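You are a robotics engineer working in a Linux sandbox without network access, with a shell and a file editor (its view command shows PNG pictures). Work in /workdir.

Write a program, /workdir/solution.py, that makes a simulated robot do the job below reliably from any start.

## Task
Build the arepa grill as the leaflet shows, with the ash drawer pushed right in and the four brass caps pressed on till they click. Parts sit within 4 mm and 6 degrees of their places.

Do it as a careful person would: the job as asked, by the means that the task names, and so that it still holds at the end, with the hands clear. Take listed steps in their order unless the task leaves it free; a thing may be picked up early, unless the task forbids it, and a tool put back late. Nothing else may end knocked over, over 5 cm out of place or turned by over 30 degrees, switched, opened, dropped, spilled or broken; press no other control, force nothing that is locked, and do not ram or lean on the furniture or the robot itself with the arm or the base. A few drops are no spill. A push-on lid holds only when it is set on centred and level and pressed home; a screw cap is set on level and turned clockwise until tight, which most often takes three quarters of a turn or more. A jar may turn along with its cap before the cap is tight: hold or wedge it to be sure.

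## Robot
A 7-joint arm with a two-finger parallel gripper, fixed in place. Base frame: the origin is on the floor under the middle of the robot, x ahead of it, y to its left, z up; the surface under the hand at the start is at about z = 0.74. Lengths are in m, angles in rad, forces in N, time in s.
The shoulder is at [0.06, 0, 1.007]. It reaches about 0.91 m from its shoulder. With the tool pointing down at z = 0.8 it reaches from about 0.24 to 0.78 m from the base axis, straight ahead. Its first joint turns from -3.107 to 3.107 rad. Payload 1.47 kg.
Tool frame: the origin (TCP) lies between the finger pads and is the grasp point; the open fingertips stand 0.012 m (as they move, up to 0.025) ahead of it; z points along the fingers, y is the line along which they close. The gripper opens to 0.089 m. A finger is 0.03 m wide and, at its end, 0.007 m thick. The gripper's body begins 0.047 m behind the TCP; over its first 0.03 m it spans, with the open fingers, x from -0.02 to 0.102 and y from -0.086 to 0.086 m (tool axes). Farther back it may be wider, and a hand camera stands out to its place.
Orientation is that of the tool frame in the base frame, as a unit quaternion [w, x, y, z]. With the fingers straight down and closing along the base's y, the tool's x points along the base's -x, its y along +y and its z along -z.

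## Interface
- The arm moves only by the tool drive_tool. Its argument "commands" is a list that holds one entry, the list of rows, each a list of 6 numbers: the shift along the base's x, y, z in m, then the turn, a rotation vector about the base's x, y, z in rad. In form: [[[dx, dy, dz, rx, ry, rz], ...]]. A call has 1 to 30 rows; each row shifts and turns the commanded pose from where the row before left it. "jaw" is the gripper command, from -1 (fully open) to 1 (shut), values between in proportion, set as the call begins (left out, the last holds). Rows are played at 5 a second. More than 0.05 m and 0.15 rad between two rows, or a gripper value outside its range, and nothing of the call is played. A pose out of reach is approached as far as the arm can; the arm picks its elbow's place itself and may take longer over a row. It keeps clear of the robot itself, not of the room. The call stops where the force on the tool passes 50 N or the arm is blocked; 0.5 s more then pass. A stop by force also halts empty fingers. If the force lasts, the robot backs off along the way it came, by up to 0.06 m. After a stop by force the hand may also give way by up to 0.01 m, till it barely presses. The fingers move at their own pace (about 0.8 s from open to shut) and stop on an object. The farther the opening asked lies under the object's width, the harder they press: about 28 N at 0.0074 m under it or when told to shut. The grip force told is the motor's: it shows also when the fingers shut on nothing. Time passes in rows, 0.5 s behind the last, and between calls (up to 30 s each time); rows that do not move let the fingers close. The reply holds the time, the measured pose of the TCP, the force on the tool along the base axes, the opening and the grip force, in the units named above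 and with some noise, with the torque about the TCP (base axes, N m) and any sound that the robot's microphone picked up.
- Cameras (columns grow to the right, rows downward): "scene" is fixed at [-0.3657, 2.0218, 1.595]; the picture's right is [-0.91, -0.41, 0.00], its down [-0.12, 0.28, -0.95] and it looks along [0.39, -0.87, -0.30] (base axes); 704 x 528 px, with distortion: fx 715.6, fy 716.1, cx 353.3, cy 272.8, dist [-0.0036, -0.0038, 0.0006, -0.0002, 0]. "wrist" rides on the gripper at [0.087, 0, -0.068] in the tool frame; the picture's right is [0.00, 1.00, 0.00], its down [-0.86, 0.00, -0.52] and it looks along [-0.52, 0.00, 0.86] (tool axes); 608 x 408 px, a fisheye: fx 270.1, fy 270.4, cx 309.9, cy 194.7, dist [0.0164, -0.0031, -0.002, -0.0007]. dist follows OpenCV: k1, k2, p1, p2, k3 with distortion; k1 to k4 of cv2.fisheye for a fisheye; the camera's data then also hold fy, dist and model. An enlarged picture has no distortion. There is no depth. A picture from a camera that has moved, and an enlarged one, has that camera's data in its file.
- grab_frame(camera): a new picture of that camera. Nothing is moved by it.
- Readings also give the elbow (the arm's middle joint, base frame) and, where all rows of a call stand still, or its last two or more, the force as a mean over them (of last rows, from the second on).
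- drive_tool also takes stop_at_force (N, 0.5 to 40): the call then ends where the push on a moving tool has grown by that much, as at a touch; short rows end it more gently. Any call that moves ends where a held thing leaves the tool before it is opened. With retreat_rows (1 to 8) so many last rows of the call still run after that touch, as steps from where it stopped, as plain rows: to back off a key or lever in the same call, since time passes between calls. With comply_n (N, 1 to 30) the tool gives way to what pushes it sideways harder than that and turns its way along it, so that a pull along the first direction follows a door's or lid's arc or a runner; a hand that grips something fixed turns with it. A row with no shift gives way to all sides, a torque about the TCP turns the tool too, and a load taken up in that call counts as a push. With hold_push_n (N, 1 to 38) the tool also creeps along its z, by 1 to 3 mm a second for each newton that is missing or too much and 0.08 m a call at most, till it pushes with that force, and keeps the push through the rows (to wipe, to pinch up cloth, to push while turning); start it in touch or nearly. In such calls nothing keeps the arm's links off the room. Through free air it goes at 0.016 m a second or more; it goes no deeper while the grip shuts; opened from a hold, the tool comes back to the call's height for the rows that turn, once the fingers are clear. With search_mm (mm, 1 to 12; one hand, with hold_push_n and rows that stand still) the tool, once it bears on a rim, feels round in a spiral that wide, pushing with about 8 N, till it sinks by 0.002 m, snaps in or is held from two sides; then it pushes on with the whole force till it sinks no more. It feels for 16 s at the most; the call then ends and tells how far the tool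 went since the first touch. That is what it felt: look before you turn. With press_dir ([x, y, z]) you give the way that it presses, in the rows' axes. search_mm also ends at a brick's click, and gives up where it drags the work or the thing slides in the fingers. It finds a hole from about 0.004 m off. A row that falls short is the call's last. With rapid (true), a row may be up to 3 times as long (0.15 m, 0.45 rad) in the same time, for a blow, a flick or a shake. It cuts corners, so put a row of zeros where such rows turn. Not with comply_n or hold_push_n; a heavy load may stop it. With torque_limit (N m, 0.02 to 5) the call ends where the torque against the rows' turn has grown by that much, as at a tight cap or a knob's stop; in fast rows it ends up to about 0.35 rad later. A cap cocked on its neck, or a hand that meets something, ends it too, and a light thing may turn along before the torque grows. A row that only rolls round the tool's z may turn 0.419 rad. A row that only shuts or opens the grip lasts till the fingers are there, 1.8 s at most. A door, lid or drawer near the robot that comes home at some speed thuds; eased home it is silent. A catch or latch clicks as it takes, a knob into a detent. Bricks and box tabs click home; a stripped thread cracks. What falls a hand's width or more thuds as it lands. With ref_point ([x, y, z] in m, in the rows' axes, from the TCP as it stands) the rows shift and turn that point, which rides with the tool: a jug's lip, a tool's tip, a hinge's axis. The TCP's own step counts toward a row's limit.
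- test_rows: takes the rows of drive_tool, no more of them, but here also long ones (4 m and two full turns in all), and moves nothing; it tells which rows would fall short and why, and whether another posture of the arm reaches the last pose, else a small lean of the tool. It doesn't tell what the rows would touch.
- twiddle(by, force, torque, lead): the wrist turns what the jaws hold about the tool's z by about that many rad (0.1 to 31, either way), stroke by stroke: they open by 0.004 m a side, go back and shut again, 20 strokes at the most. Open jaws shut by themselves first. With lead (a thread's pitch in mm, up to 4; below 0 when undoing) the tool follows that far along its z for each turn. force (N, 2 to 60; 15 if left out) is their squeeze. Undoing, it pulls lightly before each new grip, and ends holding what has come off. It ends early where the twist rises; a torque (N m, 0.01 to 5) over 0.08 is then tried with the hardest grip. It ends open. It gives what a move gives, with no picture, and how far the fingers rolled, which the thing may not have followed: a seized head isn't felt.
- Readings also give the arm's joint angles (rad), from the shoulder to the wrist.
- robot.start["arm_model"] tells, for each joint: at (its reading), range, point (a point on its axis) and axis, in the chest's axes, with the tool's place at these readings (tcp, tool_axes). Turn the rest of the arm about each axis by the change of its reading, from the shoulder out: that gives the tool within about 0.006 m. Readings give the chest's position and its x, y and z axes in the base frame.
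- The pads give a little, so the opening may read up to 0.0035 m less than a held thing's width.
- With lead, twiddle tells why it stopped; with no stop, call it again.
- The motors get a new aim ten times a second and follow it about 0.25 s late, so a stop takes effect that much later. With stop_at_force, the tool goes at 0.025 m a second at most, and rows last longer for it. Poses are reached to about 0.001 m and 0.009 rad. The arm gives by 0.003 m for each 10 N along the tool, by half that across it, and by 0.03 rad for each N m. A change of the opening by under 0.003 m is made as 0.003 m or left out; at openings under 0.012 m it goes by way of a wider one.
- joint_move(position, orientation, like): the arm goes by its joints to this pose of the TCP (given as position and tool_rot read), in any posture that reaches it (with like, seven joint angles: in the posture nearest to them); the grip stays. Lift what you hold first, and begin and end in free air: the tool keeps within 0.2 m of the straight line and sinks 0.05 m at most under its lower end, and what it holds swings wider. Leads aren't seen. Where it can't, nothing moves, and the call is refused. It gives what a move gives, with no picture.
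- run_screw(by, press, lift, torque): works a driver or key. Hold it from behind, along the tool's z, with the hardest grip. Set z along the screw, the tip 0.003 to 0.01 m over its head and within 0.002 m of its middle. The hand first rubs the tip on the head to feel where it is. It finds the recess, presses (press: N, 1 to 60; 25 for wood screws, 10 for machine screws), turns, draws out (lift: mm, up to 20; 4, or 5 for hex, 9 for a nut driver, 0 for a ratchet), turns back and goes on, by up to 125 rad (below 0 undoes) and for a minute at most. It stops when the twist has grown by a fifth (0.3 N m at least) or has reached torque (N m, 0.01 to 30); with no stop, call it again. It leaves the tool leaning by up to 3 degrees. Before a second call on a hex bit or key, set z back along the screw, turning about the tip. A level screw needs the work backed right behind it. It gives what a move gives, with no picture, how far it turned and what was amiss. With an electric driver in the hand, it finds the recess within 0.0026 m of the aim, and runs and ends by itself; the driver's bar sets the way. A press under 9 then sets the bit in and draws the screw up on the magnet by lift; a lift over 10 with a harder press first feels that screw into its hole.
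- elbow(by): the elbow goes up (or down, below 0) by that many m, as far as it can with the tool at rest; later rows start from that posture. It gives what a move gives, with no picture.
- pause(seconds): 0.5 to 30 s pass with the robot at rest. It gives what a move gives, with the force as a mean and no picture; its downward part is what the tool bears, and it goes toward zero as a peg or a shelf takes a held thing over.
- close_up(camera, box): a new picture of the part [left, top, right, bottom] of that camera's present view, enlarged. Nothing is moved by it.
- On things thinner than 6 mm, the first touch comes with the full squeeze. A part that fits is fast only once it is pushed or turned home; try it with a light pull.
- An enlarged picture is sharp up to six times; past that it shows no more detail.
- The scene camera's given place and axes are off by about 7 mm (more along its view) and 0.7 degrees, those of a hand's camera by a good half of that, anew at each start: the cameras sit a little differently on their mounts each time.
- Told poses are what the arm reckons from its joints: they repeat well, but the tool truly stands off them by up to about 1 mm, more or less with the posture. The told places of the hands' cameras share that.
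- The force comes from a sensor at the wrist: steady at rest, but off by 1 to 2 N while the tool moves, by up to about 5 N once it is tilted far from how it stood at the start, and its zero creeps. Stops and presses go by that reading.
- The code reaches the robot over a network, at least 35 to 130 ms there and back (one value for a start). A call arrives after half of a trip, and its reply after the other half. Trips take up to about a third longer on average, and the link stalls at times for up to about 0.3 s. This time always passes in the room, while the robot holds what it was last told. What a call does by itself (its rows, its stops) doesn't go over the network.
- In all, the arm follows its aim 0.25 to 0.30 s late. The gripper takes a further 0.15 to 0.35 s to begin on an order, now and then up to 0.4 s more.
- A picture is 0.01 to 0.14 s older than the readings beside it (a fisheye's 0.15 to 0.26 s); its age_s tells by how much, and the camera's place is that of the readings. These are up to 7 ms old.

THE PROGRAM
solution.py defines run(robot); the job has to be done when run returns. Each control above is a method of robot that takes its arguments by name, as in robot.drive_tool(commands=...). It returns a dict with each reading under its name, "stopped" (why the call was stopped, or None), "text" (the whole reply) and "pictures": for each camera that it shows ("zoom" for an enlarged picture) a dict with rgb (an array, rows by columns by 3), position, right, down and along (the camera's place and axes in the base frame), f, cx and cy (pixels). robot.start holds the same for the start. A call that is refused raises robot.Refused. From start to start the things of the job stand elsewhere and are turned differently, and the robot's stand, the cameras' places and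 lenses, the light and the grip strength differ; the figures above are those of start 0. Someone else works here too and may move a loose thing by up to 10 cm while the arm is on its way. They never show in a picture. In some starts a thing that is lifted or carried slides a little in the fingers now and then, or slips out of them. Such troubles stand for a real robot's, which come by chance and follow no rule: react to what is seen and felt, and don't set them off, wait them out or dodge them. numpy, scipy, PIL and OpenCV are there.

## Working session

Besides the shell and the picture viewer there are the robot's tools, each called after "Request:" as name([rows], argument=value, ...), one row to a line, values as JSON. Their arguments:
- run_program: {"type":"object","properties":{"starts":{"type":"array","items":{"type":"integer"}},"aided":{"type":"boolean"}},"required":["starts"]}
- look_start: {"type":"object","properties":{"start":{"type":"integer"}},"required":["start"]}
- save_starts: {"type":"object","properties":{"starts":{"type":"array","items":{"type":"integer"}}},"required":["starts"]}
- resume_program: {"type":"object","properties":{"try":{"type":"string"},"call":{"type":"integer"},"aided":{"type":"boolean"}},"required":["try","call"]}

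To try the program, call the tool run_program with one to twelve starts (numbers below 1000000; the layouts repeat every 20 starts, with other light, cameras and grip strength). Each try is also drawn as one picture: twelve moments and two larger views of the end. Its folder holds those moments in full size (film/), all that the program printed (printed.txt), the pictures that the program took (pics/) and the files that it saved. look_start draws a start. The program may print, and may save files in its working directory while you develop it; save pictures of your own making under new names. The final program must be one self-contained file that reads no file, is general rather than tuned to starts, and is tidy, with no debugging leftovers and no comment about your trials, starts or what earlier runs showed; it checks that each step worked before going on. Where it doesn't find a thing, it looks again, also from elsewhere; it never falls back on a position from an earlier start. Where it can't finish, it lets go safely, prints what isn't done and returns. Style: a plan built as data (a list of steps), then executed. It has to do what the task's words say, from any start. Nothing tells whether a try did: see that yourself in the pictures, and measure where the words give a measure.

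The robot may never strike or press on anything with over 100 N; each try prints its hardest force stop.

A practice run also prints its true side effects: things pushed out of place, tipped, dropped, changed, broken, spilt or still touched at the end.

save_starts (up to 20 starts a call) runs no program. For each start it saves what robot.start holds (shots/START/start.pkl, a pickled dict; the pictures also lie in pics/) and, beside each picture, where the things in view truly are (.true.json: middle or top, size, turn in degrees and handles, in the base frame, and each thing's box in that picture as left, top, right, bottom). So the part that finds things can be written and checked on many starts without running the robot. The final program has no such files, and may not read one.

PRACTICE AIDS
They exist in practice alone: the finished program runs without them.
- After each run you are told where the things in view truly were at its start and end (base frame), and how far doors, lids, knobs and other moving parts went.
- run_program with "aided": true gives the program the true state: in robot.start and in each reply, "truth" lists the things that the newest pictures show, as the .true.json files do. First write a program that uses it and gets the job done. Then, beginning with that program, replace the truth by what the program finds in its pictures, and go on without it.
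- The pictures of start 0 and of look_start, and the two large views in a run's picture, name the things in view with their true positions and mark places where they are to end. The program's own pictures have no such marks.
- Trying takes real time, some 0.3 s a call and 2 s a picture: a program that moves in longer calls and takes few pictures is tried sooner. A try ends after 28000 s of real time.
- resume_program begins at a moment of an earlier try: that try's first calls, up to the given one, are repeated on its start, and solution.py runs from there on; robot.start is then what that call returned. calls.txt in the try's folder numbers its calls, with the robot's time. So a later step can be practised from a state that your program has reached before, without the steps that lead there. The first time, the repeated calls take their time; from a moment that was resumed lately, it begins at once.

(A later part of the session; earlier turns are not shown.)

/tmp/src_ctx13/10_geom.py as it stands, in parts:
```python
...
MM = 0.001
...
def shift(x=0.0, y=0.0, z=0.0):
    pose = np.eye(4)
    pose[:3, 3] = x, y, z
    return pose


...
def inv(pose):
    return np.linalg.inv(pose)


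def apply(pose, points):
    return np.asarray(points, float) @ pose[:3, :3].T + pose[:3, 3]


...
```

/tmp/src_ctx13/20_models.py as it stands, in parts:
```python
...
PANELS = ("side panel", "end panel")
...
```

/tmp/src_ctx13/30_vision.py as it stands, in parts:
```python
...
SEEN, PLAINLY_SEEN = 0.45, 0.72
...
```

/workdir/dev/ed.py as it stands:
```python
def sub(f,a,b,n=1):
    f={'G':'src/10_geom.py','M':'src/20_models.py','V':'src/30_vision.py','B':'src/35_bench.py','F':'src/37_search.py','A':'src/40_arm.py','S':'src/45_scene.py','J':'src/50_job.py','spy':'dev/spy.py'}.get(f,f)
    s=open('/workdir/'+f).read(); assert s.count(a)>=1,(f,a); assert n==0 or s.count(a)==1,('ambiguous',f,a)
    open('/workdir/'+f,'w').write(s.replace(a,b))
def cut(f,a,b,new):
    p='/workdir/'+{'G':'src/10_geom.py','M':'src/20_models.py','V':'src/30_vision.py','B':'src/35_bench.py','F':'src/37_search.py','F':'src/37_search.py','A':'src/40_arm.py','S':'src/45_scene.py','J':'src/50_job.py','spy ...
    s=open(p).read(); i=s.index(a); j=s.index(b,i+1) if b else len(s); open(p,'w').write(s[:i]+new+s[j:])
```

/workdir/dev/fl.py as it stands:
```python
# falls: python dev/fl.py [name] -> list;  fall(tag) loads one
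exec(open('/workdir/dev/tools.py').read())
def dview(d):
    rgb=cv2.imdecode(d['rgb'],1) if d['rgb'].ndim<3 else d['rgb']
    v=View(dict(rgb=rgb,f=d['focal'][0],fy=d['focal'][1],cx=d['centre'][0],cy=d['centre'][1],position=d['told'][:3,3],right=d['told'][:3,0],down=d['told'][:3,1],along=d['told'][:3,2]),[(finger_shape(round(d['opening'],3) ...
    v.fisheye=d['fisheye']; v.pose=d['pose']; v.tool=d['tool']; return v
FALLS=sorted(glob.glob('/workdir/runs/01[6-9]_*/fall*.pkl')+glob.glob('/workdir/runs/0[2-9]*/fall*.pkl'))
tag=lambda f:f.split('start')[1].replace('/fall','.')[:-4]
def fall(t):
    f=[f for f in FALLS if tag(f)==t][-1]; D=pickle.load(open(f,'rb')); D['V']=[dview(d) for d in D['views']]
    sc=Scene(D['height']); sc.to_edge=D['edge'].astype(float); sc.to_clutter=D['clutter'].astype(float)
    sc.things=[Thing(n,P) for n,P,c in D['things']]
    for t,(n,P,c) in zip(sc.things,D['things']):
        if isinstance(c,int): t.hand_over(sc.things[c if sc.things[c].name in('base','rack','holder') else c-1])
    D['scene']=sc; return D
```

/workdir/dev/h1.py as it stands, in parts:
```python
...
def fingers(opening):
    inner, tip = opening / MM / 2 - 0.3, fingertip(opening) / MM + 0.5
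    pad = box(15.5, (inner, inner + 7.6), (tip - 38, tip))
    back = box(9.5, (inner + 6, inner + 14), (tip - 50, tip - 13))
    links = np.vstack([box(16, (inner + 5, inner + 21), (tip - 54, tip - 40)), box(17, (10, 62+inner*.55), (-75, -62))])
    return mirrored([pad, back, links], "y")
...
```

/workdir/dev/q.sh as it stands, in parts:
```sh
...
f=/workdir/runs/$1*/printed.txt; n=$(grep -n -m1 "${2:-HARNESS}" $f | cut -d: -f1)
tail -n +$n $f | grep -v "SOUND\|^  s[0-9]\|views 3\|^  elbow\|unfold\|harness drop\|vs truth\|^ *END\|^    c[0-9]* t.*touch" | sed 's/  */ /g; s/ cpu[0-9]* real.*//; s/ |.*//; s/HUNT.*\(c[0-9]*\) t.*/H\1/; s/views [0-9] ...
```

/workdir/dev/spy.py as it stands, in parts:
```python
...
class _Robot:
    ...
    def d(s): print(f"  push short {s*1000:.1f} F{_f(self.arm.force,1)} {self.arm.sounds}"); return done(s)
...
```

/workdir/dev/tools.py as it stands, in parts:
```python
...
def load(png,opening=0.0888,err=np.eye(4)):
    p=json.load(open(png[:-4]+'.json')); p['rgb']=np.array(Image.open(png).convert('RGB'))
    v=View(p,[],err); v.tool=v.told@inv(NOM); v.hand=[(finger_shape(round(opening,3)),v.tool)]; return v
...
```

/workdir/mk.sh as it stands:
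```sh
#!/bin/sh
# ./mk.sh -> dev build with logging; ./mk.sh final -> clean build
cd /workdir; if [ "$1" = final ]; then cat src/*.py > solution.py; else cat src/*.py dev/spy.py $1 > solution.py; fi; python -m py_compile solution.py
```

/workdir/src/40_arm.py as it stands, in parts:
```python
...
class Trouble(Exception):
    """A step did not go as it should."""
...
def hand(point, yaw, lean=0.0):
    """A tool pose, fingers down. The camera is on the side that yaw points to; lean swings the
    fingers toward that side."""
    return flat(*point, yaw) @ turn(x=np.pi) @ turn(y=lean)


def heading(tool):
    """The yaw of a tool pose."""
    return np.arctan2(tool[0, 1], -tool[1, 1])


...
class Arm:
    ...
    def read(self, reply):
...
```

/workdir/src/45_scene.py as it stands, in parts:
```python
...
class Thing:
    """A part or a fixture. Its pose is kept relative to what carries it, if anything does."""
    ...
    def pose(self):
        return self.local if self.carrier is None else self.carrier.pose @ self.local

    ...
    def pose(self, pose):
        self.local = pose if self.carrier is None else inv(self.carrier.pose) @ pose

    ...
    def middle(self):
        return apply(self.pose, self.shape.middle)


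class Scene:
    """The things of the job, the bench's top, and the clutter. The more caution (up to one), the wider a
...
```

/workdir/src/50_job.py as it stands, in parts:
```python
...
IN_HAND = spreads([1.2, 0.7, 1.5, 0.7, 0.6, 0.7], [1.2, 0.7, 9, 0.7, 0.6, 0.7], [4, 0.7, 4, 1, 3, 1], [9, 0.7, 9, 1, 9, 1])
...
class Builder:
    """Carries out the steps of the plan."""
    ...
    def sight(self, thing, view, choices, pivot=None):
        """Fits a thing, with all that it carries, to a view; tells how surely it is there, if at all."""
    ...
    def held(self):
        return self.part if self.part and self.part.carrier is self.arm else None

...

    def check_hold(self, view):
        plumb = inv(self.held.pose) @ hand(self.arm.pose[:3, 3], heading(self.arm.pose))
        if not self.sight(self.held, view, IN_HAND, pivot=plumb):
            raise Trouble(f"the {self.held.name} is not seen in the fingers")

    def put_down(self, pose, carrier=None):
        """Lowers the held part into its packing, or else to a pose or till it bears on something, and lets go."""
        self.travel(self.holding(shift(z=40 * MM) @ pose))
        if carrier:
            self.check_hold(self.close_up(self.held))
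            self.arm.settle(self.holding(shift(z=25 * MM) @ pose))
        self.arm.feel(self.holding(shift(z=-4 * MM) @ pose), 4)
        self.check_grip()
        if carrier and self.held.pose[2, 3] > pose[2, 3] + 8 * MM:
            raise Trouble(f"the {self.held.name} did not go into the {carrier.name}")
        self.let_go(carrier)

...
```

```bash
cd /workdir; for p in "020_start120 post" "020_start122 post" "020_start121 arm.was" "023_start146 arm.was" "023_start146 did.not.close" "020_start133 did.not.close" "023_start150 not.felt" "020_start125 did.not.follow"; do set -- $p; echo "## $1"; f=runs/$1/printed.txt; pat=$2; [ $pat = post ] && pat="post did not go"; n=$(grep -n -m1 "$pat" $f | cut -d: -f1); sed -n "$((n-4)),$((n+2))p" $f | grep -v SOUND | sed 's/  */ /g; s/ cpu[0-9]* real.*//' | cut -c1-175; done
```

```text
## 020_start120
 s47 c165 post sup 0.94/528 d[0.3 -0.1 0.2][-0.1 -0.1 -0.0] vs truth [0.3 -1.1 0.4] yaw -0.1 tilt 0
 s48 c171 post (held) sup 0.57>0.70>0.70>0.70/231 d[1.1 0.3 -0.7][0.2 0.1 0.1] vs truth [-0.1 -0.3 17.3] yaw -0.5 tilt 0 slid [1.2 -0.2 16.6]
 s49 c171 base sup 0.74/204 d[-0.0 0.1 0.0][0.0 0.0 -0.2] vs truth [0.5 -1.6 3.7] yaw -0.5 tilt 0
 c174 t337 at [455.3 -47.8 874.1] F[-0.8 0.2 0.1] w21.9 touch 
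post 4 of 4: the post did not go down
== post 4 of 4 c175 t339
 s50 c177 post (held) sup 0.53>0.89/219 d[-0.2 -0.0 18.1][-0.2 -0.3 -0.2] vs truth [0.2 -0.3 -0.4] yaw -0.3 tilt 0 slid [0.5 -0.1 17.0]
## 020_start122
 s34 c138 post sup 0.94/529 d[0.1 0.5 0.4][0.1 0.1 0.0] vs truth [0.1 -0.8 1.0] yaw 0.3 tilt 0
 s35 c145 post (held) sup 0.53>0.52>0.57>0.57/236 d[0.2 1.1 0.3][0.6 -0.3 0.0] vs truth [-0.3 -1.0 18.2] yaw -0.1 tilt 0 slid [0.6 -0.4 18.5]
 s36 c145 base sup 0.73/273 d[0.0 -1.2 -0.0][0.0 0.0 0.0] vs truth [-0.8 -1.2 4.1] yaw 0.0 tilt 0
 c149 t298 at [670.3 -153.4 875.2] F[0.4 0.4 0.9] w22.0 touch 
post 2 of 4: the post did not go down
== post 2 of 4 c150 t299
 s37 c152 post (held) sup 0.56>0.56>0.56>0.56/237 d[-0.2 -0.3 -1.1][-0.2 0.2 0.1] vs truth [-0.2 -0.2 19.4] yaw -0.2 tilt 1 slid [0.1 0.1 18.7]
## 020_start121
== post 3 of 4 c210 t400
 take post [484.4 235.2 752.0] cost 0.0 lean 0 w 22 stretch 0.420 roll 29
 s65 c212 post sup 0.91/543 d[0.5 0.1 0.5][0.0 0.0 -0.0] vs truth [-0.1 -0.7 1.0] yaw 0.2 tilt 0
 c219 t419 at [490.6 17.7 897.0] F[-1.0 0.5 0.1] w0.0 stopped in row 14: the held thing left the tool; the commanded pose is now the measured one 
post 3 of 4: the arm was stopped on its way
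 HUNT post c220 t421 from [491 18 856]
 views 3: 0.65 [464 71 11] t90 | 0.55 [453 68 11] t90 | 0.35 [487 240 94] t0
## 023_start146
== post 2 of 4 c199 t351
 take post [385.1 281.4 752.2] cost 0.0 lean 0 w 22 stretch 0.367 roll 41
 s56 c201 post sup 0.94/528 d[0.2 0.3 0.3][0.0 0.0 0.0] vs truth [0.4 -0.4 1.0] yaw 0.2 tilt 0
 c208 t367 at [517.2 130.1 898.2] F[0.3 0.4 0.2] w0.0 stopped in row 11: the held thing left the tool; the commanded pose is now the measured one 
post 2 of 4: the arm was stopped on its way
 HUNT post c209 t368 from [517 130 857]
 views 3: 0.67 [625 150 12] t90 | 0.66 [615 158 15] t93 | 0.65 [617 157 12] t90
## 023_start146
 s14 c46 cap sup 0.92/34 d[-6.2 -1.6 0.0][0.0 0.0 0.4]
 shift grate tilt 0 to [610 -190 740] tilt 0 drop 0 lean 0>0 cpu14
 take grate [623.8 -84.8 740.2] cost 0.0 lean 0 w 11 stretch 0.495 roll -15
 s15 c49 grate sup 0.86/498 d[-1.1 -0.3 0.9][0.0 0.0 -0.0] vs truth [-0.3 -1.1 0.6] yaw 0.6 tilt 0
base: the fingers did not close on the part
 HUNT grate c56 t105 from [623 -85 763]
 views 3: 0.67 [668 -160 22] t0 | 0.25 [615 -89 21] t0 | 0.24* [622 -85 22] t0
## 020_start133
 s16 c61 grate sup 0.93/480 d[0.2 0.7 0.0][0.0 0.0 -0.1] vs truth [-0.8 -0.3 -0.7] yaw -0.1 tilt 0
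 shift cap tilt 0 to [470 -250 740] tilt 0 drop 0 lean 0>0 cpu18
 take cap [479.5 -102.6 739.8] cost 0.0 lean 0 w 28 stretch 0.356 roll -12
 s17 c64 cap sup 0.91/198 d[1.0 0.0 1.2][0.0 0.0 0.4]
base: the fingers did not close on the part
 HUNT cap c70 t136 from [481 -103 750]
 unfold c70
## 023_start150
 unfold c0
== finding the parts c2 t6
 unfold c10
 c25 t53 at [551.8 105.2 783.7] F[0.1 -0.1 0.1] w0.0 touch 
finding the parts: the base was not felt where it was seen
== finding the parts c26 t54
 unfold c37
## 020_start125
 s44 c159 cap sup 0.86/36 d[-0.0 -0.0 0.0][0.0 0.0 0.7]
 s45 c161 cap sup 0.91/78 d[-0.3 -0.4 0.0][0.0 0.0 0.3]
 drag 0 6 from [554.5 -80.4] -79 to [559.3 -80.4] -79
 s46 c164 base sup 0.85/620 d[0.0 0.3 0.0][0.0 0.0 -0.0] vs truth [-0.2 -0.4 3.8] yaw 0.2 tilt 0
base: the base did not follow
== base c172 t316
 height 0.7398 mount [2.2 3.3 4.8]
```

```bash
cd /workdir && python - <<'E'
import glob,re,numpy as np
n=0
for f in sorted(glob.glob('/workdir/runs/01[5-9]*/printed.txt')+glob.glob('/workdir/runs/02*/printed.txt')):
    for l in open(f):
        m=re.search(r's(\d+) c\d+ (.*) \(held\) sup (\S+).* vs truth \[(.*?)\].*tilt (\d+) slid \[(.*?)\]',l)
        if m:
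            n+=1; e=np.array(m[4].split(),float); s=np.array(m[6].split(),float)
            if 6<np.abs(s).max()<40: print(f[14:-12],'s'+m[1],m[2],m[3],'err',e.round(),'slid',s.round(),'t'+m[5])
print(n)
E
```

```text
015_start21 s78 post 0.48>0.49>0.79/229 err [-0. -0. -0.] slid [-0. -0. 16.] t0
015_start21 s137 bar 0.66>0.63>0.68/92 err [  7. -28.  30.] slid [  1. -29.  30.] t11
015_start22 s122 bar 0.73>0.75>0.75/108 err [ 12. -28.  30.] slid [  0. -30.  30.] t11
015_start27 s109 bar 0.77>0.77>0.78/92 err [  2. -29.  31.] slid [  0. -29.  31.] t11
015_start32 s95 bar 0.77>0.77>0.78/132 err [  6. -31.  30.] slid [  1. -32.  30.] t11
015_start35 s115 bar 0.81>0.84>0.83/121 err [-12. -28.  31.] slid [ -0. -30.  30.] t11
015_start36 s81 side panel 0.67>0.72>0.71/86 err [-0.  0.  8.] slid [-0. -0.  8.] t2
015_start36 s133 bar 0.76>0.76>0.76/133 err [ 15. -24.  30.] slid [  2. -29.  31.] t11
016_start42 s103 grate 0.56>0.83>0.83/462 err [ 0.  0. -0.] slid [-0.  1.  6.] t0
017_start60 s114 bar 0.81>0.79>0.79/113 err [-12. -28.  30.] slid [  3. -30.  30.] t101
017_start65 s129 bar 0.75>0.74>0.74/92 err [  7. -28.  30.] slid [  0. -29.  30.] t11
017_start71 s132 bar 0.76>0.77>0.77/128 err [ 23. -21.  30.] slid [  1. -31.  30.] t11
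017_start73 s128 bar 0.80>0.79>0.79/131 err [  5. -31.  30.] slid [ -9. -31.  30.] t11
017_start78 s118 bar 0.53>0.64>0.56/139 err [ -0.   1. -17.] slid [ 4.  0. -9.] t11
017_start78 s122 bar 0.69>0.71>0.71/117 err [-12. -30.  30.] slid [-10. -32.  29.] t11
017_start79 s52 post 0.22>0.24>0.22/253 err [  3. -14.  34.] slid [ -0. -13.  36.] t16
017_start79 s53 post 0.22>0.22>0.23/200 err [-10. -10.  36.] slid [  0. -12.  36.] t16
017_start79 s54 post 0.22>0.25>0.23/261 err [  7. -14.  35.] slid [ -0. -13.  36.] t16
017_start79 s55 post 0.20>0.23>0.22/261 err [  7. -15.  36.] slid [ -0. -12.  36.] t16
020_start120 s44 post 0.60>0.89/215 err [ 0. -1.  0.] slid [-1.  0.  9.] t0
020_start120 s48 post 0.57>0.70>0.70>0.70/231 err [-0. -0. 17.] slid [ 1. -0. 17.] t0
020_start120 s50 post 0.53>0.89/219 err [ 0. -0. -0.] slid [ 0. -0. 17.] t0
020_start122 s35 post 0.53>0.52>0.57>0.57/236 err [-0. -1. 18.] slid [ 1. -0. 18.] t0
020_start122 s37 post 0.56>0.56>0.56>0.56/237 err [-0. -0. 19.] slid [ 0.  0. 19.] t1
020_start122 s52 side panel 0.38>0.65>0.60>0.61/92 err [-1. -0. 11.] slid [-1. -0. 28.] t1
020_start124 s47 side panel 0.47>0.46>0.47>0.49/76 err [  2.   9. -53.] slid [ 9. -0. -5.] t45
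020_start128 s70 side panel 0.38>0.40>0.39>0.40/101 err [  4.  -9. -58.] slid [-9.  1. -8.] t44
020_start128 s71 side panel 0.41>0.47>0.43>0.48/113 err [  1.  -2. -48.] slid [-8.  1. -8.] t45
020_start128 s72 side panel 0.42>0.42>0.42>0.48/114 err [  2.  -5. -49.] slid [-9.  1. -8.] t45
020_start128 s73 side panel 0.36>0.36>0.39>0.38/103 err [  5. -14. -56.] slid [-9.  2. -8.] t45
020_start129 s70 side panel 0.59>0.55>0.56>0.57/72 err [  4.   8. -42.] slid [ -5.   0. -11.] t32
023_start147 s49 side panel 0.37>0.36>0.37>0.36/180 err [-0. -9. 11.] slid [  8. -10.   7.] t19
023_start147 s50 side panel 0.37>0.40>0.40>0.41/160 err [10. -8. 16.] slid [ 10. -10.   7.] t12
023_start147 s51 side panel 0.38>0.39>0.43>0.43/158 err [ 7. -8. 14.] slid [ 10. -10.   7.] t12
023_start149 s50 side panel 0.85/191 err [ 1.  0. -0.] slid [8. 0. 4.] t12
023_start149 s51 side panel 0.85/203 err [0. 1. 0.] slid [9. 0. 4.] t1
023_start153 s73 side panel 0.81/218 err [-0.  1. -0.] slid [-9. -0.  3.] t13
023_start153 s74 side panel 0.82/239 err [-0.  1.  0.] slid [-9.  0.  4.] t0
023_start155 s61 side panel 0.80/230 err [ 0.  1. -0.] slid [-8.  1.  3.] t12
023_start155 s62 side panel 0.81/244 err [0. 0. 0.] slid [-9. -0.  4.] t1
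023_start158 s67 side panel 0.77/176 err [-0.  2. -1.] slid [-11.   4.  -6.] t18
023_start158 s68 side panel 0.81/178 err [ 0.  2. -0.] slid [-9.  4. -4.] t3
526
```

```bash
cd /workdir && python - <<'E'
exec(open('/workdir/dev/ed.py').read())
cut('J','    def check_hold(self, view):','    def put_down(','''    def check_hold(self, view):
        """Sees how the part sits in the fingers. A tall one may have slid a good way down."""
        part, last, best = self.held, self.held.pose, (0.0, self.held.pose)
        plumb = inv(last) @ hand(self.arm.pose[:3, 3], heading(self.arm.pose))
        for sag in (0, 12, 22) if part.name in ("post", *PANELS) else (0,):
            if best[0] < PLAINLY_SEEN:
                part.pose = shift(z=-sag * MM) @ last
                support = self.sight(part, view, IN_HAND[:1] * [1, 1, 3, 1, 1, 1] if sag else IN_HAND, pivot=plumb)
                best = (support, part.pose) if support > best[0] + (0.14 if sag else 0) else best
        support, part.pose = best
        if not support:
            raise Trouble(f"the {part.name} is not seen in the fingers")

''')
E
cat > dev/m4.py <<'E'
exec(open('/workdir/dev/fl.py').read())
import re,types
from multiprocessing import Pool
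def one(a):
    run,s,err=a; d=pickle.load(open(f'/workdir/runs/{run}/s{s:03d}.pkl','rb')); v=dview(d)
    b=Builder.__new__(Builder); b.arm=Thing('cap',d['tool']); b.scene=Scene(.74); p=b.part=Thing(d['name'],d['before'],b.arm); b.scene.things=[Thing(n,P) for n,P in d['others']]+[p]
    true=apply(d['after'],p.shape.middle)-err*1e-3
    try: b.check_hold(v)
    except Trouble: return run,s,d['name'],err,None
    return run,s,d['name'],err,(p.middle()-true)*1e3
J=[]
for f in sorted(glob.glob('/workdir/runs/02[03]*/printed.txt')):
    for l in open(f):
        m=re.search(r's(\d+) c\d+ (post|.* panel) \(held\) sup ([\d.]+).* vs truth \[(.*?)\].*tilt (\d+) slid',l)
        if m and float(m[3])<.72 and int(m[5])<5: J.append((f[14:-12],int(m[1]),np.array(m[4].split(),float)))
if __name__=='__main__':
    with Pool(2) as P:
        for run,s,n,e,e2 in P.imap(one,J):
            if e2 is None or np.abs(e).max()>4 or np.abs(e2).max()>4: print(run,s,n,e.round(),'->',e2 if e2 is None else e2.round())
    print(len(J))
E
OMP_NUM_THREADS=1 python dev/m4.py
```

```text
020_start120 48 post [-0. -0. 17.] -> [-0. -0. -1.]
020_start122 35 post [-0. -1. 18.] -> [-0. -1.  0.]
020_start122 37 post [-0. -0. 19.] -> [-0. -0.  1.]
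020_start122 52 side panel [-1. -0. 11.] -> [-1. -0. 11.]
14
```

```bash
cd /workdir && ./mk.sh
```

```text
(no output)
```

Request:
run_program(starts=[160,161,162,163,164,165,166,167,168,169,170,171])

```text
start 160: the program ran to its end; ended at 1053 s after 517 calls; force stops 1, the hardest at 51 N; side effects: none; picture: runs/024_start160/film.png
truly, at the start (base frame, m): grill base middle [0.522, 0.043, 0.757], turned -161.0 degrees; grooved corner post middle [0.435, 0.39, 0.813], turned -90.0 degrees; grooved corner post middle [0.435, 0.336, 0.813], turned -90.0 degrees; grooved corner post middle [0.435, 0.282, 0.813], turned -90.0 degrees; grooved corner post middle [0.435, 0.228, 0.813], turned -90.0 degrees; notched side panel middle [0.689, 0.315, 0.797], turned -90.0 degrees; ledged end panel middle [0.584, 0.315, 0.797], turned -90.0 degrees; notched side panel middle [0.639, 0.315, 0.797], turned -90.0 degrees; ledged end panel middle [0.531, 0.315, 0.797], turned -90.0 degrees; ash drawer middle [0.724, -0.5, 0.749], turned 17.0 degrees; charcoal grate middle [0.643, -0.213, 0.762], turned 1.0 degrees; grill bar middle [0.399, -0.368, 0.765], turned 0.0 degrees; grill bar middle [0.427, -0.368, 0.765], turned 0.0 degrees; grill bar middle [0.453, -0.368, 0.765], turned 0.0 degrees; grill bar middle [0.481, -0.368, 0.765], turned 0.0 degrees; grill bar middle [0.509, -0.368, 0.765], turned 0.0 degrees
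truly, at the end (base frame, m): grill base middle [0.584, 0.017, 0.757], turned -67.0 degrees; grooved corner post middle [0.56, -0.107, 0.816], turned -157.0 degrees; grooved corner post middle [0.479, 0.087, 0.816], turned -67.0 degrees; grooved corner post middle [0.689, -0.053, 0.816], turned -67.0 degrees; grooved corner post middle [0.609, 0.141, 0.816], turned -67.0 degrees; notched side panel middle [0.519, -0.011, 0.821], turned 113.0 degrees; ledged end panel middle [0.625, -0.08, 0.821], turned -157.0 degrees; notched side panel middle [0.649, 0.043, 0.821], turned 113.0 degrees; ledged end panel middle [0.544, 0.113, 0.821], turned -157.0 degrees; ash drawer middle [0.57, 0.01, 0.761], turned -67.0 degrees; charcoal grate middle [0.586, 0.017, 0.828], turned 113.0 degrees; grill bar middle [0.556, 0.085, 0.863], turned 113.0 degrees; grill bar middle [0.568, 0.058, 0.863], turned 113.0 degrees; grill bar middle [0.579, 0.03, 0.863], turned 113.0 degrees; grill bar middle [0.591, 0.002, 0.863], turned 113.0 degrees; grill bar middle [0.602, -0.025, 0.863], turned 113.0 degrees
                                                                                                                                                                                                                                                                                                                                                                                                                                                                                                                                                                                                                                                                                                                                                                                                                                                                                                                                                                                                                                                                                                                                                                                                                                                                                                                                            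                                                                                                                                                                                                                                                                                                                                                                                                                                                                                                                                                                                                                                                                                                                                                                                                                                                                                                                                                                                                                                                                                                                                                                                                                   END c517 t1053 cpu90 real1599 rss489

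start 161: the program ran to its end; ended at 1038 s after 536 calls; force stops 0; side effects: none; picture: runs/024_start161/film.png
truly, at the start (base frame, m): grill base middle [0.617, -0.081, 0.757], turned 103.0 degrees; grooved corner post middle [0.485, 0.29, 0.813], turned -90.0 degrees; grooved corner post middle [0.485, 0.236, 0.813], turned -90.0 degrees; grooved corner post middle [0.485, 0.182, 0.813], turned -90.0 degrees; grooved corner post middle [0.485, 0.128, 0.813], turned -90.0 degrees; notched side panel middle [0.739, 0.215, 0.797], turned -90.0 degrees; ledged end panel middle [0.634, 0.215, 0.797], turned -90.0 degrees; notched side panel middle [0.689, 0.215, 0.797], turned -90.0 degrees; ledged end panel middle [0.581, 0.215, 0.797], turned -90.0 degrees; ash drawer middle [0.747, -0.527, 0.749], turned 50.0 degrees; charcoal grate middle [0.691, -0.304, 0.762], turned 0.0 degrees; grill bar middle [0.449, -0.468, 0.765], turned 0.0 degrees; grill bar middle [0.477, -0.468, 0.765], turned 0.0 degrees; grill bar middle [0.503, -0.468, 0.765], turned 0.0 degrees; grill bar middle [0.531, -0.468, 0.765], turned 0.0 degrees; grill bar middle [0.559, -0.468, 0.765], turned 0.0 degrees
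truly, at the end (base frame, m): grill base middle [0.576, -0.074, 0.757], turned -72.0 degrees; grooved corner post middle [0.542, -0.196, 0.815], turned -72.0 degrees; grooved corner post middle [0.477, 0.004, 0.815], turned -72.0 degrees; grooved corner post middle [0.675, -0.152, 0.815], turned -72.0 degrees; grooved corner post middle [0.61, 0.048, 0.816], turned -72.0 degrees; notched side panel middle [0.509, -0.096, 0.821], turned 108.0 degrees; ledged end panel middle [0.61, -0.174, 0.821], turned -162.0 degrees; notched side panel middle [0.643, -0.052, 0.821], turned 108.0 degrees; ledged end panel middle [0.544, 0.026, 0.821], turned -162.0 degrees; ash drawer middle [0.561, -0.079, 0.761], turned -72.0 degrees; charcoal grate middle [0.577, -0.074, 0.828], turned 108.0 degrees; grill bar middle [0.553, -0.003, 0.863], turned 108.0 degrees; grill bar middle [0.563, -0.031, 0.863], turned 108.0 degrees; grill bar middle [0.573, -0.059, 0.863], turned 108.0 degrees; grill bar middle [0.582, -0.088, 0.863], turned 108.0 degrees; grill bar middle [0.591, -0.117, 0.863], turned 108.0 degrees
                                                                                                                                                                                                                                                                                                                                                                                                                                                                                                                                                                                                                                                                                                                                                                                                                                                                                                                                                                                                                                                                                                                                                                                                                                                                                                                                  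                                                                                                                                                                                                                                                                                                                                                                                                                                                                                                                                                                                                                                                                                                                                                                                                                                                                                                                                                                                                                                                                                                                                                                                                                             END c536 t1038 cpu79 real1534 rss495

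start 162: the program ran to its end; ended at 975 s after 463 calls; force stops 0; side effects: none; picture: runs/024_start162/film.png
truly, at the start (base frame, m): grill base middle [0.606, -0.088, 0.757], turned 91.0 degrees; grooved corner post middle [0.385, 0.29, 0.813], turned -90.0 degrees; grooved corner post middle [0.385, 0.236, 0.813], turned -90.0 degrees; grooved corner post middle [0.385, 0.182, 0.813], turned -90.0 degrees; grooved corner post middle [0.385, 0.128, 0.813], turned -90.0 degrees; notched side panel middle [0.639, 0.215, 0.797], turned -90.0 degrees; ledged end panel middle [0.534, 0.215, 0.797], turned -90.0 degrees; notched side panel middle [0.589, 0.215, 0.797], turned -90.0 degrees; ledged end panel middle [0.481, 0.215, 0.797], turned -90.0 degrees; ash drawer middle [0.67, -0.539, 0.749], turned -152.0 degrees; charcoal grate middle [0.584, -0.309, 0.762], turned 1.0 degrees; grill bar middle [0.349, -0.468, 0.765], turned 0.0 degrees; grill bar middle [0.377, -0.468, 0.765], turned 0.0 degrees; grill bar middle [0.403, -0.468, 0.765], turned 0.0 degrees; grill bar middle [0.431, -0.468, 0.765], turned 0.0 degrees; grill bar middle [0.459, -0.468, 0.765], turned 0.0 degrees
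truly, at the end (base frame, m): grill base middle [0.565, -0.078, 0.757], turned -71.0 degrees; grooved corner post middle [0.534, -0.201, 0.815], turned -71.0 degrees; grooved corner post middle [0.464, -0.002, 0.815], turned -71.0 degrees; grooved corner post middle [0.667, -0.154, 0.816], turned -71.0 degrees; grooved corner post middle [0.597, 0.044, 0.816], turned -71.0 degrees; notched side panel middle [0.499, -0.102, 0.821], turned 109.0 degrees; ledged end panel middle [0.601, -0.177, 0.821], turned -160.0 degrees; notched side panel middle [0.632, -0.056, 0.821], turned 109.0 degrees; ledged end panel middle [0.531, 0.022, 0.821], turned -161.0 degrees; ash drawer middle [0.55, -0.084, 0.761], turned -71.0 degrees; charcoal grate middle [0.567, -0.078, 0.828], turned 109.0 degrees; grill bar middle [0.542, -0.008, 0.863], turned 110.0 degrees; grill bar middle [0.552, -0.035, 0.863], turned 109.0 degrees; grill bar middle [0.562, -0.064, 0.863], turned 109.0 degrees; grill bar middle [0.572, -0.093, 0.863], turned 109.0 degrees; grill bar middle [0.582, -0.121, 0.863], turned 109.0 degrees
                                                                                                                                                                                                                                                                                                                                                                                                                                                                                                                                                                                                                                                                                                                                                                                                                                                                                                                                                                                                                                                                                                                                                                                                                                                                                                                                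                                                                                                                                                                                                                                                                                                                                                                                                                                                                                                                                                                                                                                                                                                                                                                                                                                                                                                                                                                                                                                                                                                                                                                                                                                END c463 t974 cpu73 real1496 rss489

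start 163: the program ran to its end; ended at 1031 s after 531 calls; force stops 0; side effects: none; picture: runs/024_start163/film.png
truly, at the start (base frame, m): grill base middle [0.566, -0.021, 0.757], turned -153.0 degrees; grooved corner post middle [0.435, 0.34, 0.813], turned -90.0 degrees; grooved corner post middle [0.435, 0.286, 0.813], turned -90.0 degrees; grooved corner post middle [0.435, 0.232, 0.813], turned -90.0 degrees; grooved corner post middle [0.435, 0.178, 0.813], turned -90.0 degrees; notched side panel middle [0.689, 0.265, 0.797], turned -90.0 degrees; ledged end panel middle [0.584, 0.265, 0.797], turned -90.0 degrees; notched side panel middle [0.639, 0.265, 0.797], turned -90.0 degrees; ledged end panel middle [0.531, 0.265, 0.797], turned -90.0 degrees; ash drawer middle [0.804, -0.43, 0.749], turned -100.0 degrees; charcoal grate middle [0.637, -0.248, 0.762], turned -8.0 degrees; grill bar middle [0.399, -0.418, 0.765], turned 0.0 degrees; grill bar middle [0.427, -0.418, 0.765], turned 0.0 degrees; grill bar middle [0.453, -0.418, 0.765], turned 0.0 degrees; grill bar middle [0.481, -0.418, 0.765], turned 0.0 degrees; grill bar middle [0.509, -0.418, 0.765], turned 0.0 degrees
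truly, at the end (base frame, m): grill base middle [0.558, -0.029, 0.757], turned -70.0 degrees; grooved corner post middle [0.529, -0.151, 0.815], turned -70.0 degrees; grooved corner post middle [0.456, 0.046, 0.815], turned -70.0 degrees; grooved corner post middle [0.66, -0.103, 0.816], turned -70.0 degrees; grooved corner post middle [0.588, 0.094, 0.816], turned -70.0 degrees; notched side panel middle [0.492, -0.053, 0.821], turned 110.0 degrees; ledged end panel middle [0.595, -0.127, 0.821], turned -159.0 degrees; notched side panel middle [0.624, -0.004, 0.821], turned 110.0 degrees; ledged end panel middle [0.523, 0.07, 0.821], turned -160.0 degrees; ash drawer middle [0.543, -0.035, 0.761], turned -70.0 degrees; charcoal grate middle [0.56, -0.029, 0.828], turned 110.0 degrees; grill bar middle [0.531, 0.041, 0.863], turned 110.0 degrees; grill bar middle [0.544, 0.014, 0.863], turned 110.0 degrees; grill bar middle [0.554, -0.014, 0.863], turned 110.0 degrees; grill bar middle [0.565, -0.043, 0.863], turned 110.0 degrees; grill bar middle [0.575, -0.07, 0.863], turned 110.0 degrees
                                                                                                                                                                                                                                                                                                                                                                                                                                                                                                                                                                                                                                                                                                                                                                                                                                                                                                                                                                                                                                                                                                                                                                                                                                                                                                                                      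                                                                                                                                                                                                                                                                                                                                                                                                                                                                                                                                                                                                                                                                                                                                                                                                                                                                                                                                                                                                                                                                                                                                                                                                                         END c531 t1031 cpu71 real1530 rss498

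start 164: the program ran to its end; ended at 948 s after 490 calls; force stops 0; side effects: none; picture: runs/024_start164/film.png
truly, at the start (base frame, m): grill base middle [0.575, -0.02, 0.757], turned -86.0 degrees; grooved corner post middle [0.385, 0.34, 0.813], turned -90.0 degrees; grooved corner post middle [0.385, 0.286, 0.813], turned -90.0 degrees; grooved corner post middle [0.385, 0.232, 0.813], turned -90.0 degrees; grooved corner post middle [0.385, 0.178, 0.813], turned -90.0 degrees; notched side panel middle [0.639, 0.265, 0.797], turned -90.0 degrees; ledged end panel middle [0.534, 0.265, 0.797], turned -90.0 degrees; notched side panel middle [0.589, 0.265, 0.797], turned -90.0 degrees; ledged end panel middle [0.481, 0.265, 0.797], turned -90.0 degrees; ash drawer middle [0.679, -0.445, 0.749], turned -123.0 degrees; charcoal grate middle [0.58, -0.254, 0.762], turned 4.0 degrees; grill bar middle [0.349, -0.418, 0.765], turned 0.0 degrees; grill bar middle [0.377, -0.418, 0.765], turned 0.0 degrees; grill bar middle [0.403, -0.418, 0.765], turned 0.0 degrees; grill bar middle [0.431, -0.418, 0.765], turned 0.0 degrees; grill bar middle [0.459, -0.418, 0.765], turned 0.0 degrees
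truly, at the end (base frame, m): grill base middle [0.573, -0.026, 0.757], turned -73.0 degrees; grooved corner post middle [0.538, -0.147, 0.815], turned -163.0 degrees; grooved corner post middle [0.474, 0.053, 0.815], turned -73.0 degrees; grooved corner post middle [0.672, -0.105, 0.816], turned -73.0 degrees; grooved corner post middle [0.609, 0.095, 0.816], turned -73.0 degrees; notched side panel middle [0.506, -0.047, 0.821], turned 107.0 degrees; ledged end panel middle [0.605, -0.126, 0.821], turned -162.0 degrees; notched side panel middle [0.641, -0.005, 0.821], turned 108.0 degrees; ledged end panel middle [0.542, 0.075, 0.821], turned -163.0 degrees; ash drawer middle [0.557, -0.03, 0.761], turned -73.0 degrees; charcoal grate middle [0.574, -0.025, 0.828], turned 108.0 degrees; grill bar middle [0.551, 0.046, 0.863], turned 107.0 degrees; grill bar middle [0.561, 0.017, 0.863], turned 107.0 degrees; grill bar middle [0.569, -0.011, 0.863], turned 107.0 degrees; grill bar middle [0.578, -0.04, 0.863], turned 107.0 degrees; grill bar middle [0.587, -0.068, 0.863], turned 107.0 degrees
                                                                                                                                                                                                                                                                                                                                                                                                                                                                                                                                                                                                                                                                                                                                                                                                                                                                                                                                                                                                                                                                                                                                                                                                                                                                                                                                   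                                                                                                                                                                                                                                                                                                                                                                                                                                                                                                                                                                                                                                                                                                                                                                                                                                                                                                                                                                                                                                                                                                                                                                                                                             END c490 t948 cpu63 real1474 rss480

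start 165: the program ran to its end; ended at 1138 s after 589 calls; force stops 0; side effects: none; picture: runs/024_start165/film.png
truly, at the start (base frame, m): grill base middle [0.517, -0.074, 0.757], turned 179.0 degrees; grooved corner post middle [0.385, 0.29, 0.813], turned -90.0 degrees; grooved corner post middle [0.385, 0.236, 0.813], turned -90.0 degrees; grooved corner post middle [0.385, 0.182, 0.813], turned -90.0 degrees; grooved corner post middle [0.385, 0.128, 0.813], turned -90.0 degrees; notched side panel middle [0.639, 0.215, 0.797], turned -90.0 degrees; ledged end panel middle [0.534, 0.215, 0.797], turned -90.0 degrees; notched side panel middle [0.589, 0.215, 0.797], turned -90.0 degrees; ledged end panel middle [0.481, 0.215, 0.797], turned -90.0 degrees; ash drawer middle [0.745, -0.493, 0.749], turned 128.0 degrees; charcoal grate middle [0.59, -0.277, 0.762], turned -18.0 degrees; grill bar middle [0.349, -0.468, 0.765], turned 0.0 degrees; grill bar middle [0.377, -0.468, 0.765], turned 0.0 degrees; grill bar middle [0.403, -0.468, 0.765], turned 0.0 degrees; grill bar middle [0.431, -0.468, 0.765], turned 0.0 degrees; grill bar middle [0.459, -0.468, 0.765], turned 0.0 degrees
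truly, at the end (base frame, m): grill base middle [0.581, -0.087, 0.757], turned -71.0 degrees; grooved corner post middle [0.549, -0.209, 0.815], turned -71.0 degrees; grooved corner post middle [0.481, -0.01, 0.815], turned -71.0 degrees; grooved corner post middle [0.682, -0.163, 0.816], turned -71.0 degrees; grooved corner post middle [0.613, 0.035, 0.816], turned -71.0 degrees; notched side panel middle [0.514, -0.11, 0.821], turned 109.0 degrees; ledged end panel middle [0.616, -0.186, 0.821], turned -161.0 degrees; notched side panel middle [0.648, -0.064, 0.821], turned 109.0 degrees; ledged end panel middle [0.548, 0.013, 0.821], turned -161.0 degrees; ash drawer middle [0.566, -0.092, 0.761], turned -71.0 degrees; charcoal grate middle [0.582, -0.087, 0.828], turned 109.0 degrees; grill bar middle [0.558, -0.016, 0.863], turned 109.0 degrees; grill bar middle [0.567, -0.044, 0.863], turned 108.0 degrees; grill bar middle [0.577, -0.073, 0.863], turned 109.0 degrees; grill bar middle [0.587, -0.101, 0.863], turned 109.0 degrees; grill bar middle [0.596, -0.129, 0.863], turned 109.0 degrees
                                                                                                                                                                                                                                                                                                                                                                                                                                                                                                                                                                                                                                                                                                                                                                                                                                                                                                                                                                                                                                                                                                                                                                                                                                                                                                                                 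                                                                                                                                                                                                                                                                                                                                                                                                                                                                                                                                                                                                                                                                                                                                                                                                                                                                                                                                                                                                                                                                                                                                                                                                                              END c589 t1138 cpu89 real1686 rss477

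start 166: the program ran to its end; ended at 1082 s after 547 calls; force stops 0; side effects: none; picture: runs/024_start166/film.png
truly, at the start (base frame, m): grill base middle [0.387, 0.029, 0.757], turned -88.0 degrees; grooved corner post middle [0.385, 0.39, 0.813], turned -90.0 degrees; grooved corner post middle [0.385, 0.336, 0.813], turned -90.0 degrees; grooved corner post middle [0.385, 0.282, 0.813], turned -90.0 degrees; grooved corner post middle [0.385, 0.228, 0.813], turned -90.0 degrees; notched side panel middle [0.639, 0.315, 0.797], turned -90.0 degrees; ledged end panel middle [0.534, 0.315, 0.797], turned -90.0 degrees; notched side panel middle [0.589, 0.315, 0.797], turned -90.0 degrees; ledged end panel middle [0.481, 0.315, 0.797], turned -90.0 degrees; ash drawer middle [0.633, -0.408, 0.749], turned -5.0 degrees; charcoal grate middle [0.623, -0.084, 0.762], turned -84.0 degrees; grill bar middle [0.349, -0.368, 0.765], turned 0.0 degrees; grill bar middle [0.377, -0.368, 0.765], turned 0.0 degrees; grill bar middle [0.403, -0.368, 0.765], turned 0.0 degrees; grill bar middle [0.431, -0.368, 0.765], turned 0.0 degrees; grill bar middle [0.459, -0.368, 0.765], turned 0.0 degrees
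truly, at the end (base frame, m): grill base middle [0.452, 0.02, 0.757], turned -50.0 degrees; grooved corner post middle [0.466, -0.106, 0.815], turned 130.0 degrees; grooved corner post middle [0.331, 0.056, 0.815], turned -140.0 degrees; grooved corner post middle [0.574, -0.016, 0.816], turned -50.0 degrees; grooved corner post middle [0.439, 0.145, 0.815], turned -50.0 degrees; notched side panel middle [0.399, -0.025, 0.821], turned 130.0 degrees; ledged end panel middle [0.52, -0.061, 0.821], turned -140.0 degrees; notched side panel middle [0.507, 0.064, 0.821], turned 130.0 degrees; ledged end panel middle [0.386, 0.101, 0.821], turned -140.0 degrees; ash drawer middle [0.44, 0.01, 0.761], turned -50.0 degrees; charcoal grate middle [0.453, 0.02, 0.828], turned -50.0 degrees; grill bar middle [0.405, 0.077, 0.863], turned 130.0 degrees; grill bar middle [0.424, 0.054, 0.863], turned 130.0 degrees; grill bar middle [0.443, 0.031, 0.863], turned 130.0 degrees; grill bar middle [0.463, 0.008, 0.863], turned 129.0 degrees; grill bar middle [0.483, -0.014, 0.863], turned 130.0 degrees
                                                                                                                                                                                                                                                                                                                                                                                                                                                                                                                                                                                                                                                                                                                                                                                                                                                                                                                                                                                                                                                                                                                                                                                                                                                                                                                                            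                                                                                                                                                                                                                                                                                                                                                                                                                                                                                                                                                                                                                                                                                                                                                                                                                                                                                                                                                                                                                                                                                                                                                                                                                   END c547 t1082 cpu73 real1575 rss467

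start 167: the program ran to its end; ended at 994 s after 520 calls; force stops 0; side effects: none; picture: runs/024_start167/film.png
truly, at the start (base frame, m): grill base middle [0.612, -0.113, 0.757], turned -137.0 degrees; grooved corner post middle [0.435, 0.24, 0.813], turned -90.0 degrees; grooved corner post middle [0.435, 0.186, 0.813], turned -90.0 degrees; grooved corner post middle [0.435, 0.132, 0.813], turned -90.0 degrees; grooved corner post middle [0.435, 0.078, 0.813], turned -90.0 degrees; notched side panel middle [0.689, 0.165, 0.797], turned -90.0 degrees; ledged end panel middle [0.584, 0.165, 0.797], turned -90.0 degrees; notched side panel middle [0.639, 0.165, 0.797], turned -90.0 degrees; ledged end panel middle [0.531, 0.165, 0.797], turned -90.0 degrees; ash drawer middle [0.68, -0.571, 0.749], turned -91.0 degrees; charcoal grate middle [0.599, -0.343, 0.762], turned 1.0 degrees; grill bar middle [0.399, -0.518, 0.765], turned 0.0 degrees; grill bar middle [0.427, -0.518, 0.765], turned 0.0 degrees; grill bar middle [0.453, -0.518, 0.765], turned 0.0 degrees; grill bar middle [0.481, -0.518, 0.765], turned 0.0 degrees; grill bar middle [0.509, -0.518, 0.765], turned 0.0 degrees
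truly, at the end (base frame, m): grill base middle [0.575, -0.117, 0.757], turned -85.0 degrees; grooved corner post middle [0.515, -0.228, 0.815], turned -85.0 degrees; grooved corner post middle [0.495, -0.019, 0.815], turned -84.0 degrees; grooved corner post middle [0.655, -0.215, 0.816], turned -85.0 degrees; grooved corner post middle [0.635, -0.006, 0.815], turned -84.0 degrees; notched side panel middle [0.505, -0.124, 0.821], turned 95.0 degrees; ledged end panel middle [0.585, -0.222, 0.821], turned -174.0 degrees; notched side panel middle [0.645, -0.11, 0.821], turned 95.0 degrees; ledged end panel middle [0.566, -0.012, 0.821], turned -175.0 degrees; ash drawer middle [0.559, -0.118, 0.761], turned -85.0 degrees; charcoal grate middle [0.577, -0.117, 0.828], turned 95.0 degrees; grill bar middle [0.569, -0.043, 0.863], turned 96.0 degrees; grill bar middle [0.572, -0.073, 0.863], turned 96.0 degrees; grill bar middle [0.574, -0.102, 0.863], turned 95.0 degrees; grill bar middle [0.577, -0.132, 0.863], turned 96.0 degrees; grill bar middle [0.58, -0.162, 0.863], turned 96.0 degrees
                                                                                                                                                                                                                                                                                                                                                                                                                                                                                                                                                                                                                                                                                                                                                                                                                                                                                                                                                                                                                                                                                                                                                                                                                                                                                                                                       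                                                                                                                                                                                                                                                                                                                                                                                                                                                                                                                                                                                                                                                                                                                                                                                                                                                                                                                                                                                                                                                                                                                                                                                                                         END c520 t994 cpu71 real1505 rss459

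start 168: the program ran to its end; ended at 903 s after 416 calls; force stops 0; side effects: none; picture: runs/024_start168/film.png
truly, at the start (base frame, m): grill base middle [0.49, -0.055, 0.757], turned -175.0 degrees; grooved corner post middle [0.385, 0.24, 0.813], turned -90.0 degrees; grooved corner post middle [0.385, 0.186, 0.813], turned -90.0 degrees; grooved corner post middle [0.385, 0.132, 0.813], turned -90.0 degrees; grooved corner post middle [0.385, 0.078, 0.813], turned -90.0 degrees; notched side panel middle [0.639, 0.165, 0.797], turned -90.0 degrees; ledged end panel middle [0.534, 0.165, 0.797], turned -90.0 degrees; notched side panel middle [0.589, 0.165, 0.797], turned -90.0 degrees; ledged end panel middle [0.481, 0.165, 0.797], turned -90.0 degrees; ash drawer middle [0.693, -0.515, 0.749], turned -57.0 degrees; charcoal grate middle [0.575, -0.264, 0.762], turned 18.0 degrees; grill bar middle [0.349, -0.518, 0.765], turned 0.0 degrees; grill bar middle [0.377, -0.518, 0.765], turned 0.0 degrees; grill bar middle [0.403, -0.518, 0.765], turned 0.0 degrees; grill bar middle [0.431, -0.518, 0.765], turned 0.0 degrees; grill bar middle [0.459, -0.518, 0.765], turned 0.0 degrees
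truly, at the end (base frame, m): grill base middle [0.562, -0.133, 0.757], turned -82.0 degrees; grooved corner post middle [0.507, -0.246, 0.815], turned -82.0 degrees; grooved corner post middle [0.478, -0.039, 0.815], turned -82.0 degrees; grooved corner post middle [0.645, -0.228, 0.815], turned -82.0 degrees; grooved corner post middle [0.617, -0.019, 0.815], turned 8.0 degrees; notched side panel middle [0.642, 0.158, 0.797], turned -90.0 degrees; ledged end panel middle [0.534, 0.165, 0.797], turned -90.0 degrees; notched side panel middle [0.63, 0.204, 0.796], turned -91.0 degrees; ledged end panel middle [0.481, 0.165, 0.797], turned -90.0 degrees; ash drawer middle [0.693, -0.515, 0.749], turned -57.0 degrees; charcoal grate middle [0.611, -0.371, 0.762], turned 18.0 degrees; grill bar middle [0.349, -0.518, 0.765], turned 0.0 degrees; grill bar middle [0.377, -0.518, 0.765], turned 0.0 degrees; grill bar middle [0.403, -0.518, 0.765], turned 0.0 degrees; grill bar middle [0.431, -0.518, 0.765], turned 0.0 degrees; grill bar middle [0.459, -0.518, 0.765], turned 0.0 degrees
                                                                                                                                                                                                                                                                                                                                                                                                                                                                                                                                                                                                                                                                                                                                                                                                                                                                                                                                                                                                                                                                                                                                                                                                                                                                                                                                                 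                                                                                                                                                                                                                                                                                                                                                                                                                                                                                                                                                                                                                                                                                                                                                                                                                                                                                                                                                                                                                                                                                                                                                                                                              END c416 t903 cpu169 real1251 rss468

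start 169: the program ran to its end; ended at 1067 s after 531 calls; force stops 0; side effects: none; picture: runs/024_start169/film.png
truly, at the start (base frame, m): grill base middle [0.641, 0.012, 0.757], turned 14.0 degrees; grooved corner post middle [0.485, 0.39, 0.813], turned -90.0 degrees; grooved corner post middle [0.485, 0.336, 0.813], turned -90.0 degrees; grooved corner post middle [0.485, 0.282, 0.813], turned -90.0 degrees; grooved corner post middle [0.485, 0.228, 0.813], turned -90.0 degrees; notched side panel middle [0.739, 0.315, 0.797], turned -90.0 degrees; ledged end panel middle [0.634, 0.315, 0.797], turned -90.0 degrees; notched side panel middle [0.689, 0.315, 0.797], turned -90.0 degrees; ledged end panel middle [0.581, 0.315, 0.797], turned -90.0 degrees; ash drawer middle [0.803, -0.429, 0.749], turned 119.0 degrees; charcoal grate middle [0.672, -0.207, 0.762], turned 1.0 degrees; grill bar middle [0.449, -0.368, 0.765], turned 0.0 degrees; grill bar middle [0.477, -0.368, 0.765], turned 0.0 degrees; grill bar middle [0.503, -0.368, 0.765], turned 0.0 degrees; grill bar middle [0.531, -0.368, 0.765], turned 0.0 degrees; grill bar middle [0.559, -0.368, 0.765], turned 0.0 degrees
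truly, at the end (base frame, m): grill base middle [0.581, 0.022, 0.757], turned -49.0 degrees; grooved corner post middle [0.598, -0.104, 0.815], turned -139.0 degrees; grooved corner post middle [0.46, 0.055, 0.815], turned -49.0 degrees; grooved corner post middle [0.704, -0.012, 0.816], turned -49.0 degrees; grooved corner post middle [0.566, 0.147, 0.816], turned -49.0 degrees; notched side panel middle [0.529, -0.025, 0.821], turned -49.0 degrees; ledged end panel middle [0.651, -0.057, 0.821], turned -139.0 degrees; notched side panel middle [0.635, 0.068, 0.821], turned 131.0 degrees; ledged end panel middle [0.513, 0.102, 0.821], turned -139.0 degrees; ash drawer middle [0.569, 0.011, 0.761], turned -49.0 degrees; charcoal grate middle [0.583, 0.022, 0.828], turned 131.0 degrees; grill bar middle [0.533, 0.079, 0.863], turned 131.0 degrees; grill bar middle [0.554, 0.056, 0.863], turned 131.0 degrees; grill bar middle [0.573, 0.034, 0.863], turned 131.0 degrees; grill bar middle [0.592, 0.011, 0.863], turned 131.0 degrees; grill bar middle [0.612, -0.012, 0.863], turned 131.0 degrees
                                                                                                                                                                                                                                                                                                                                                                                                                                                                                                                                                                                                                                                                                                                                                                                                                                                                                                                                                                                                                                                                                                                                                                                                                                                                                                                                        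                                                                                                                                                                                                                                                                                                                                                                                                                                                                                                                                                                                                                                                                                                                                                                                                                                                                                                                                                                                                                                                                                                                                                                                                                       END c531 t1067 cpu89 real1608 rss462

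start 170: the program ran to its end; ended at 1493 s after 652 calls; force stops 0; side effects: none; picture: runs/024_start170/film.png
truly, at the start (base frame, m): grill base middle [0.552, 0.105, 0.757], turned -24.0 degrees; grooved corner post middle [0.435, 0.44, 0.813], turned -90.0 degrees; grooved corner post middle [0.435, 0.386, 0.813], turned -90.0 degrees; grooved corner post middle [0.435, 0.332, 0.813], turned -90.0 degrees; grooved corner post middle [0.435, 0.278, 0.813], turned -90.0 degrees; notched side panel middle [0.689, 0.365, 0.797], turned -90.0 degrees; ledged end panel middle [0.584, 0.365, 0.797], turned -90.0 degrees; notched side panel middle [0.639, 0.365, 0.797], turned -90.0 degrees; ledged end panel middle [0.531, 0.365, 0.797], turned -90.0 degrees; ash drawer middle [0.677, -0.339, 0.749], turned 106.0 degrees; charcoal grate middle [0.649, -0.138, 0.762], turned -18.0 degrees; grill bar middle [0.399, -0.318, 0.765], turned 0.0 degrees; grill bar middle [0.427, -0.318, 0.765], turned 0.0 degrees; grill bar middle [0.453, -0.318, 0.765], turned 0.0 degrees; grill bar middle [0.481, -0.318, 0.765], turned 0.0 degrees; grill bar middle [0.509, -0.318, 0.765], turned 0.0 degrees
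truly, at the end (base frame, m): grill base middle [0.526, 0.083, 0.757], turned -24.0 degrees; grooved corner post middle [0.593, -0.024, 0.815], turned 156.0 degrees; grooved corner post middle [0.401, 0.062, 0.816], turned 155.0 degrees; grooved corner post middle [0.65, 0.104, 0.815], turned -114.0 degrees; grooved corner post middle [0.459, 0.19, 0.816], turned -24.0 degrees; notched side panel middle [0.498, 0.018, 0.821], turned 156.0 degrees; ledged end panel middle [0.622, 0.04, 0.821], turned -114.0 degrees; notched side panel middle [0.555, 0.147, 0.821], turned 156.0 degrees; ledged end panel middle [0.43, 0.126, 0.821], turned -114.0 degrees; ash drawer middle [0.52, 0.068, 0.761], turned -24.0 degrees; charcoal grate middle [0.526, 0.084, 0.828], turned -24.0 degrees; grill bar middle [0.457, 0.113, 0.863], turned 156.0 degrees; grill bar middle [0.486, 0.102, 0.863], turned 156.0 degrees; grill bar middle [0.513, 0.089, 0.863], turned 156.0 degrees; grill bar middle [0.54, 0.076, 0.863], turned 156.0 degrees; grill bar middle [0.568, 0.066, 0.863], turned 156.0 degrees
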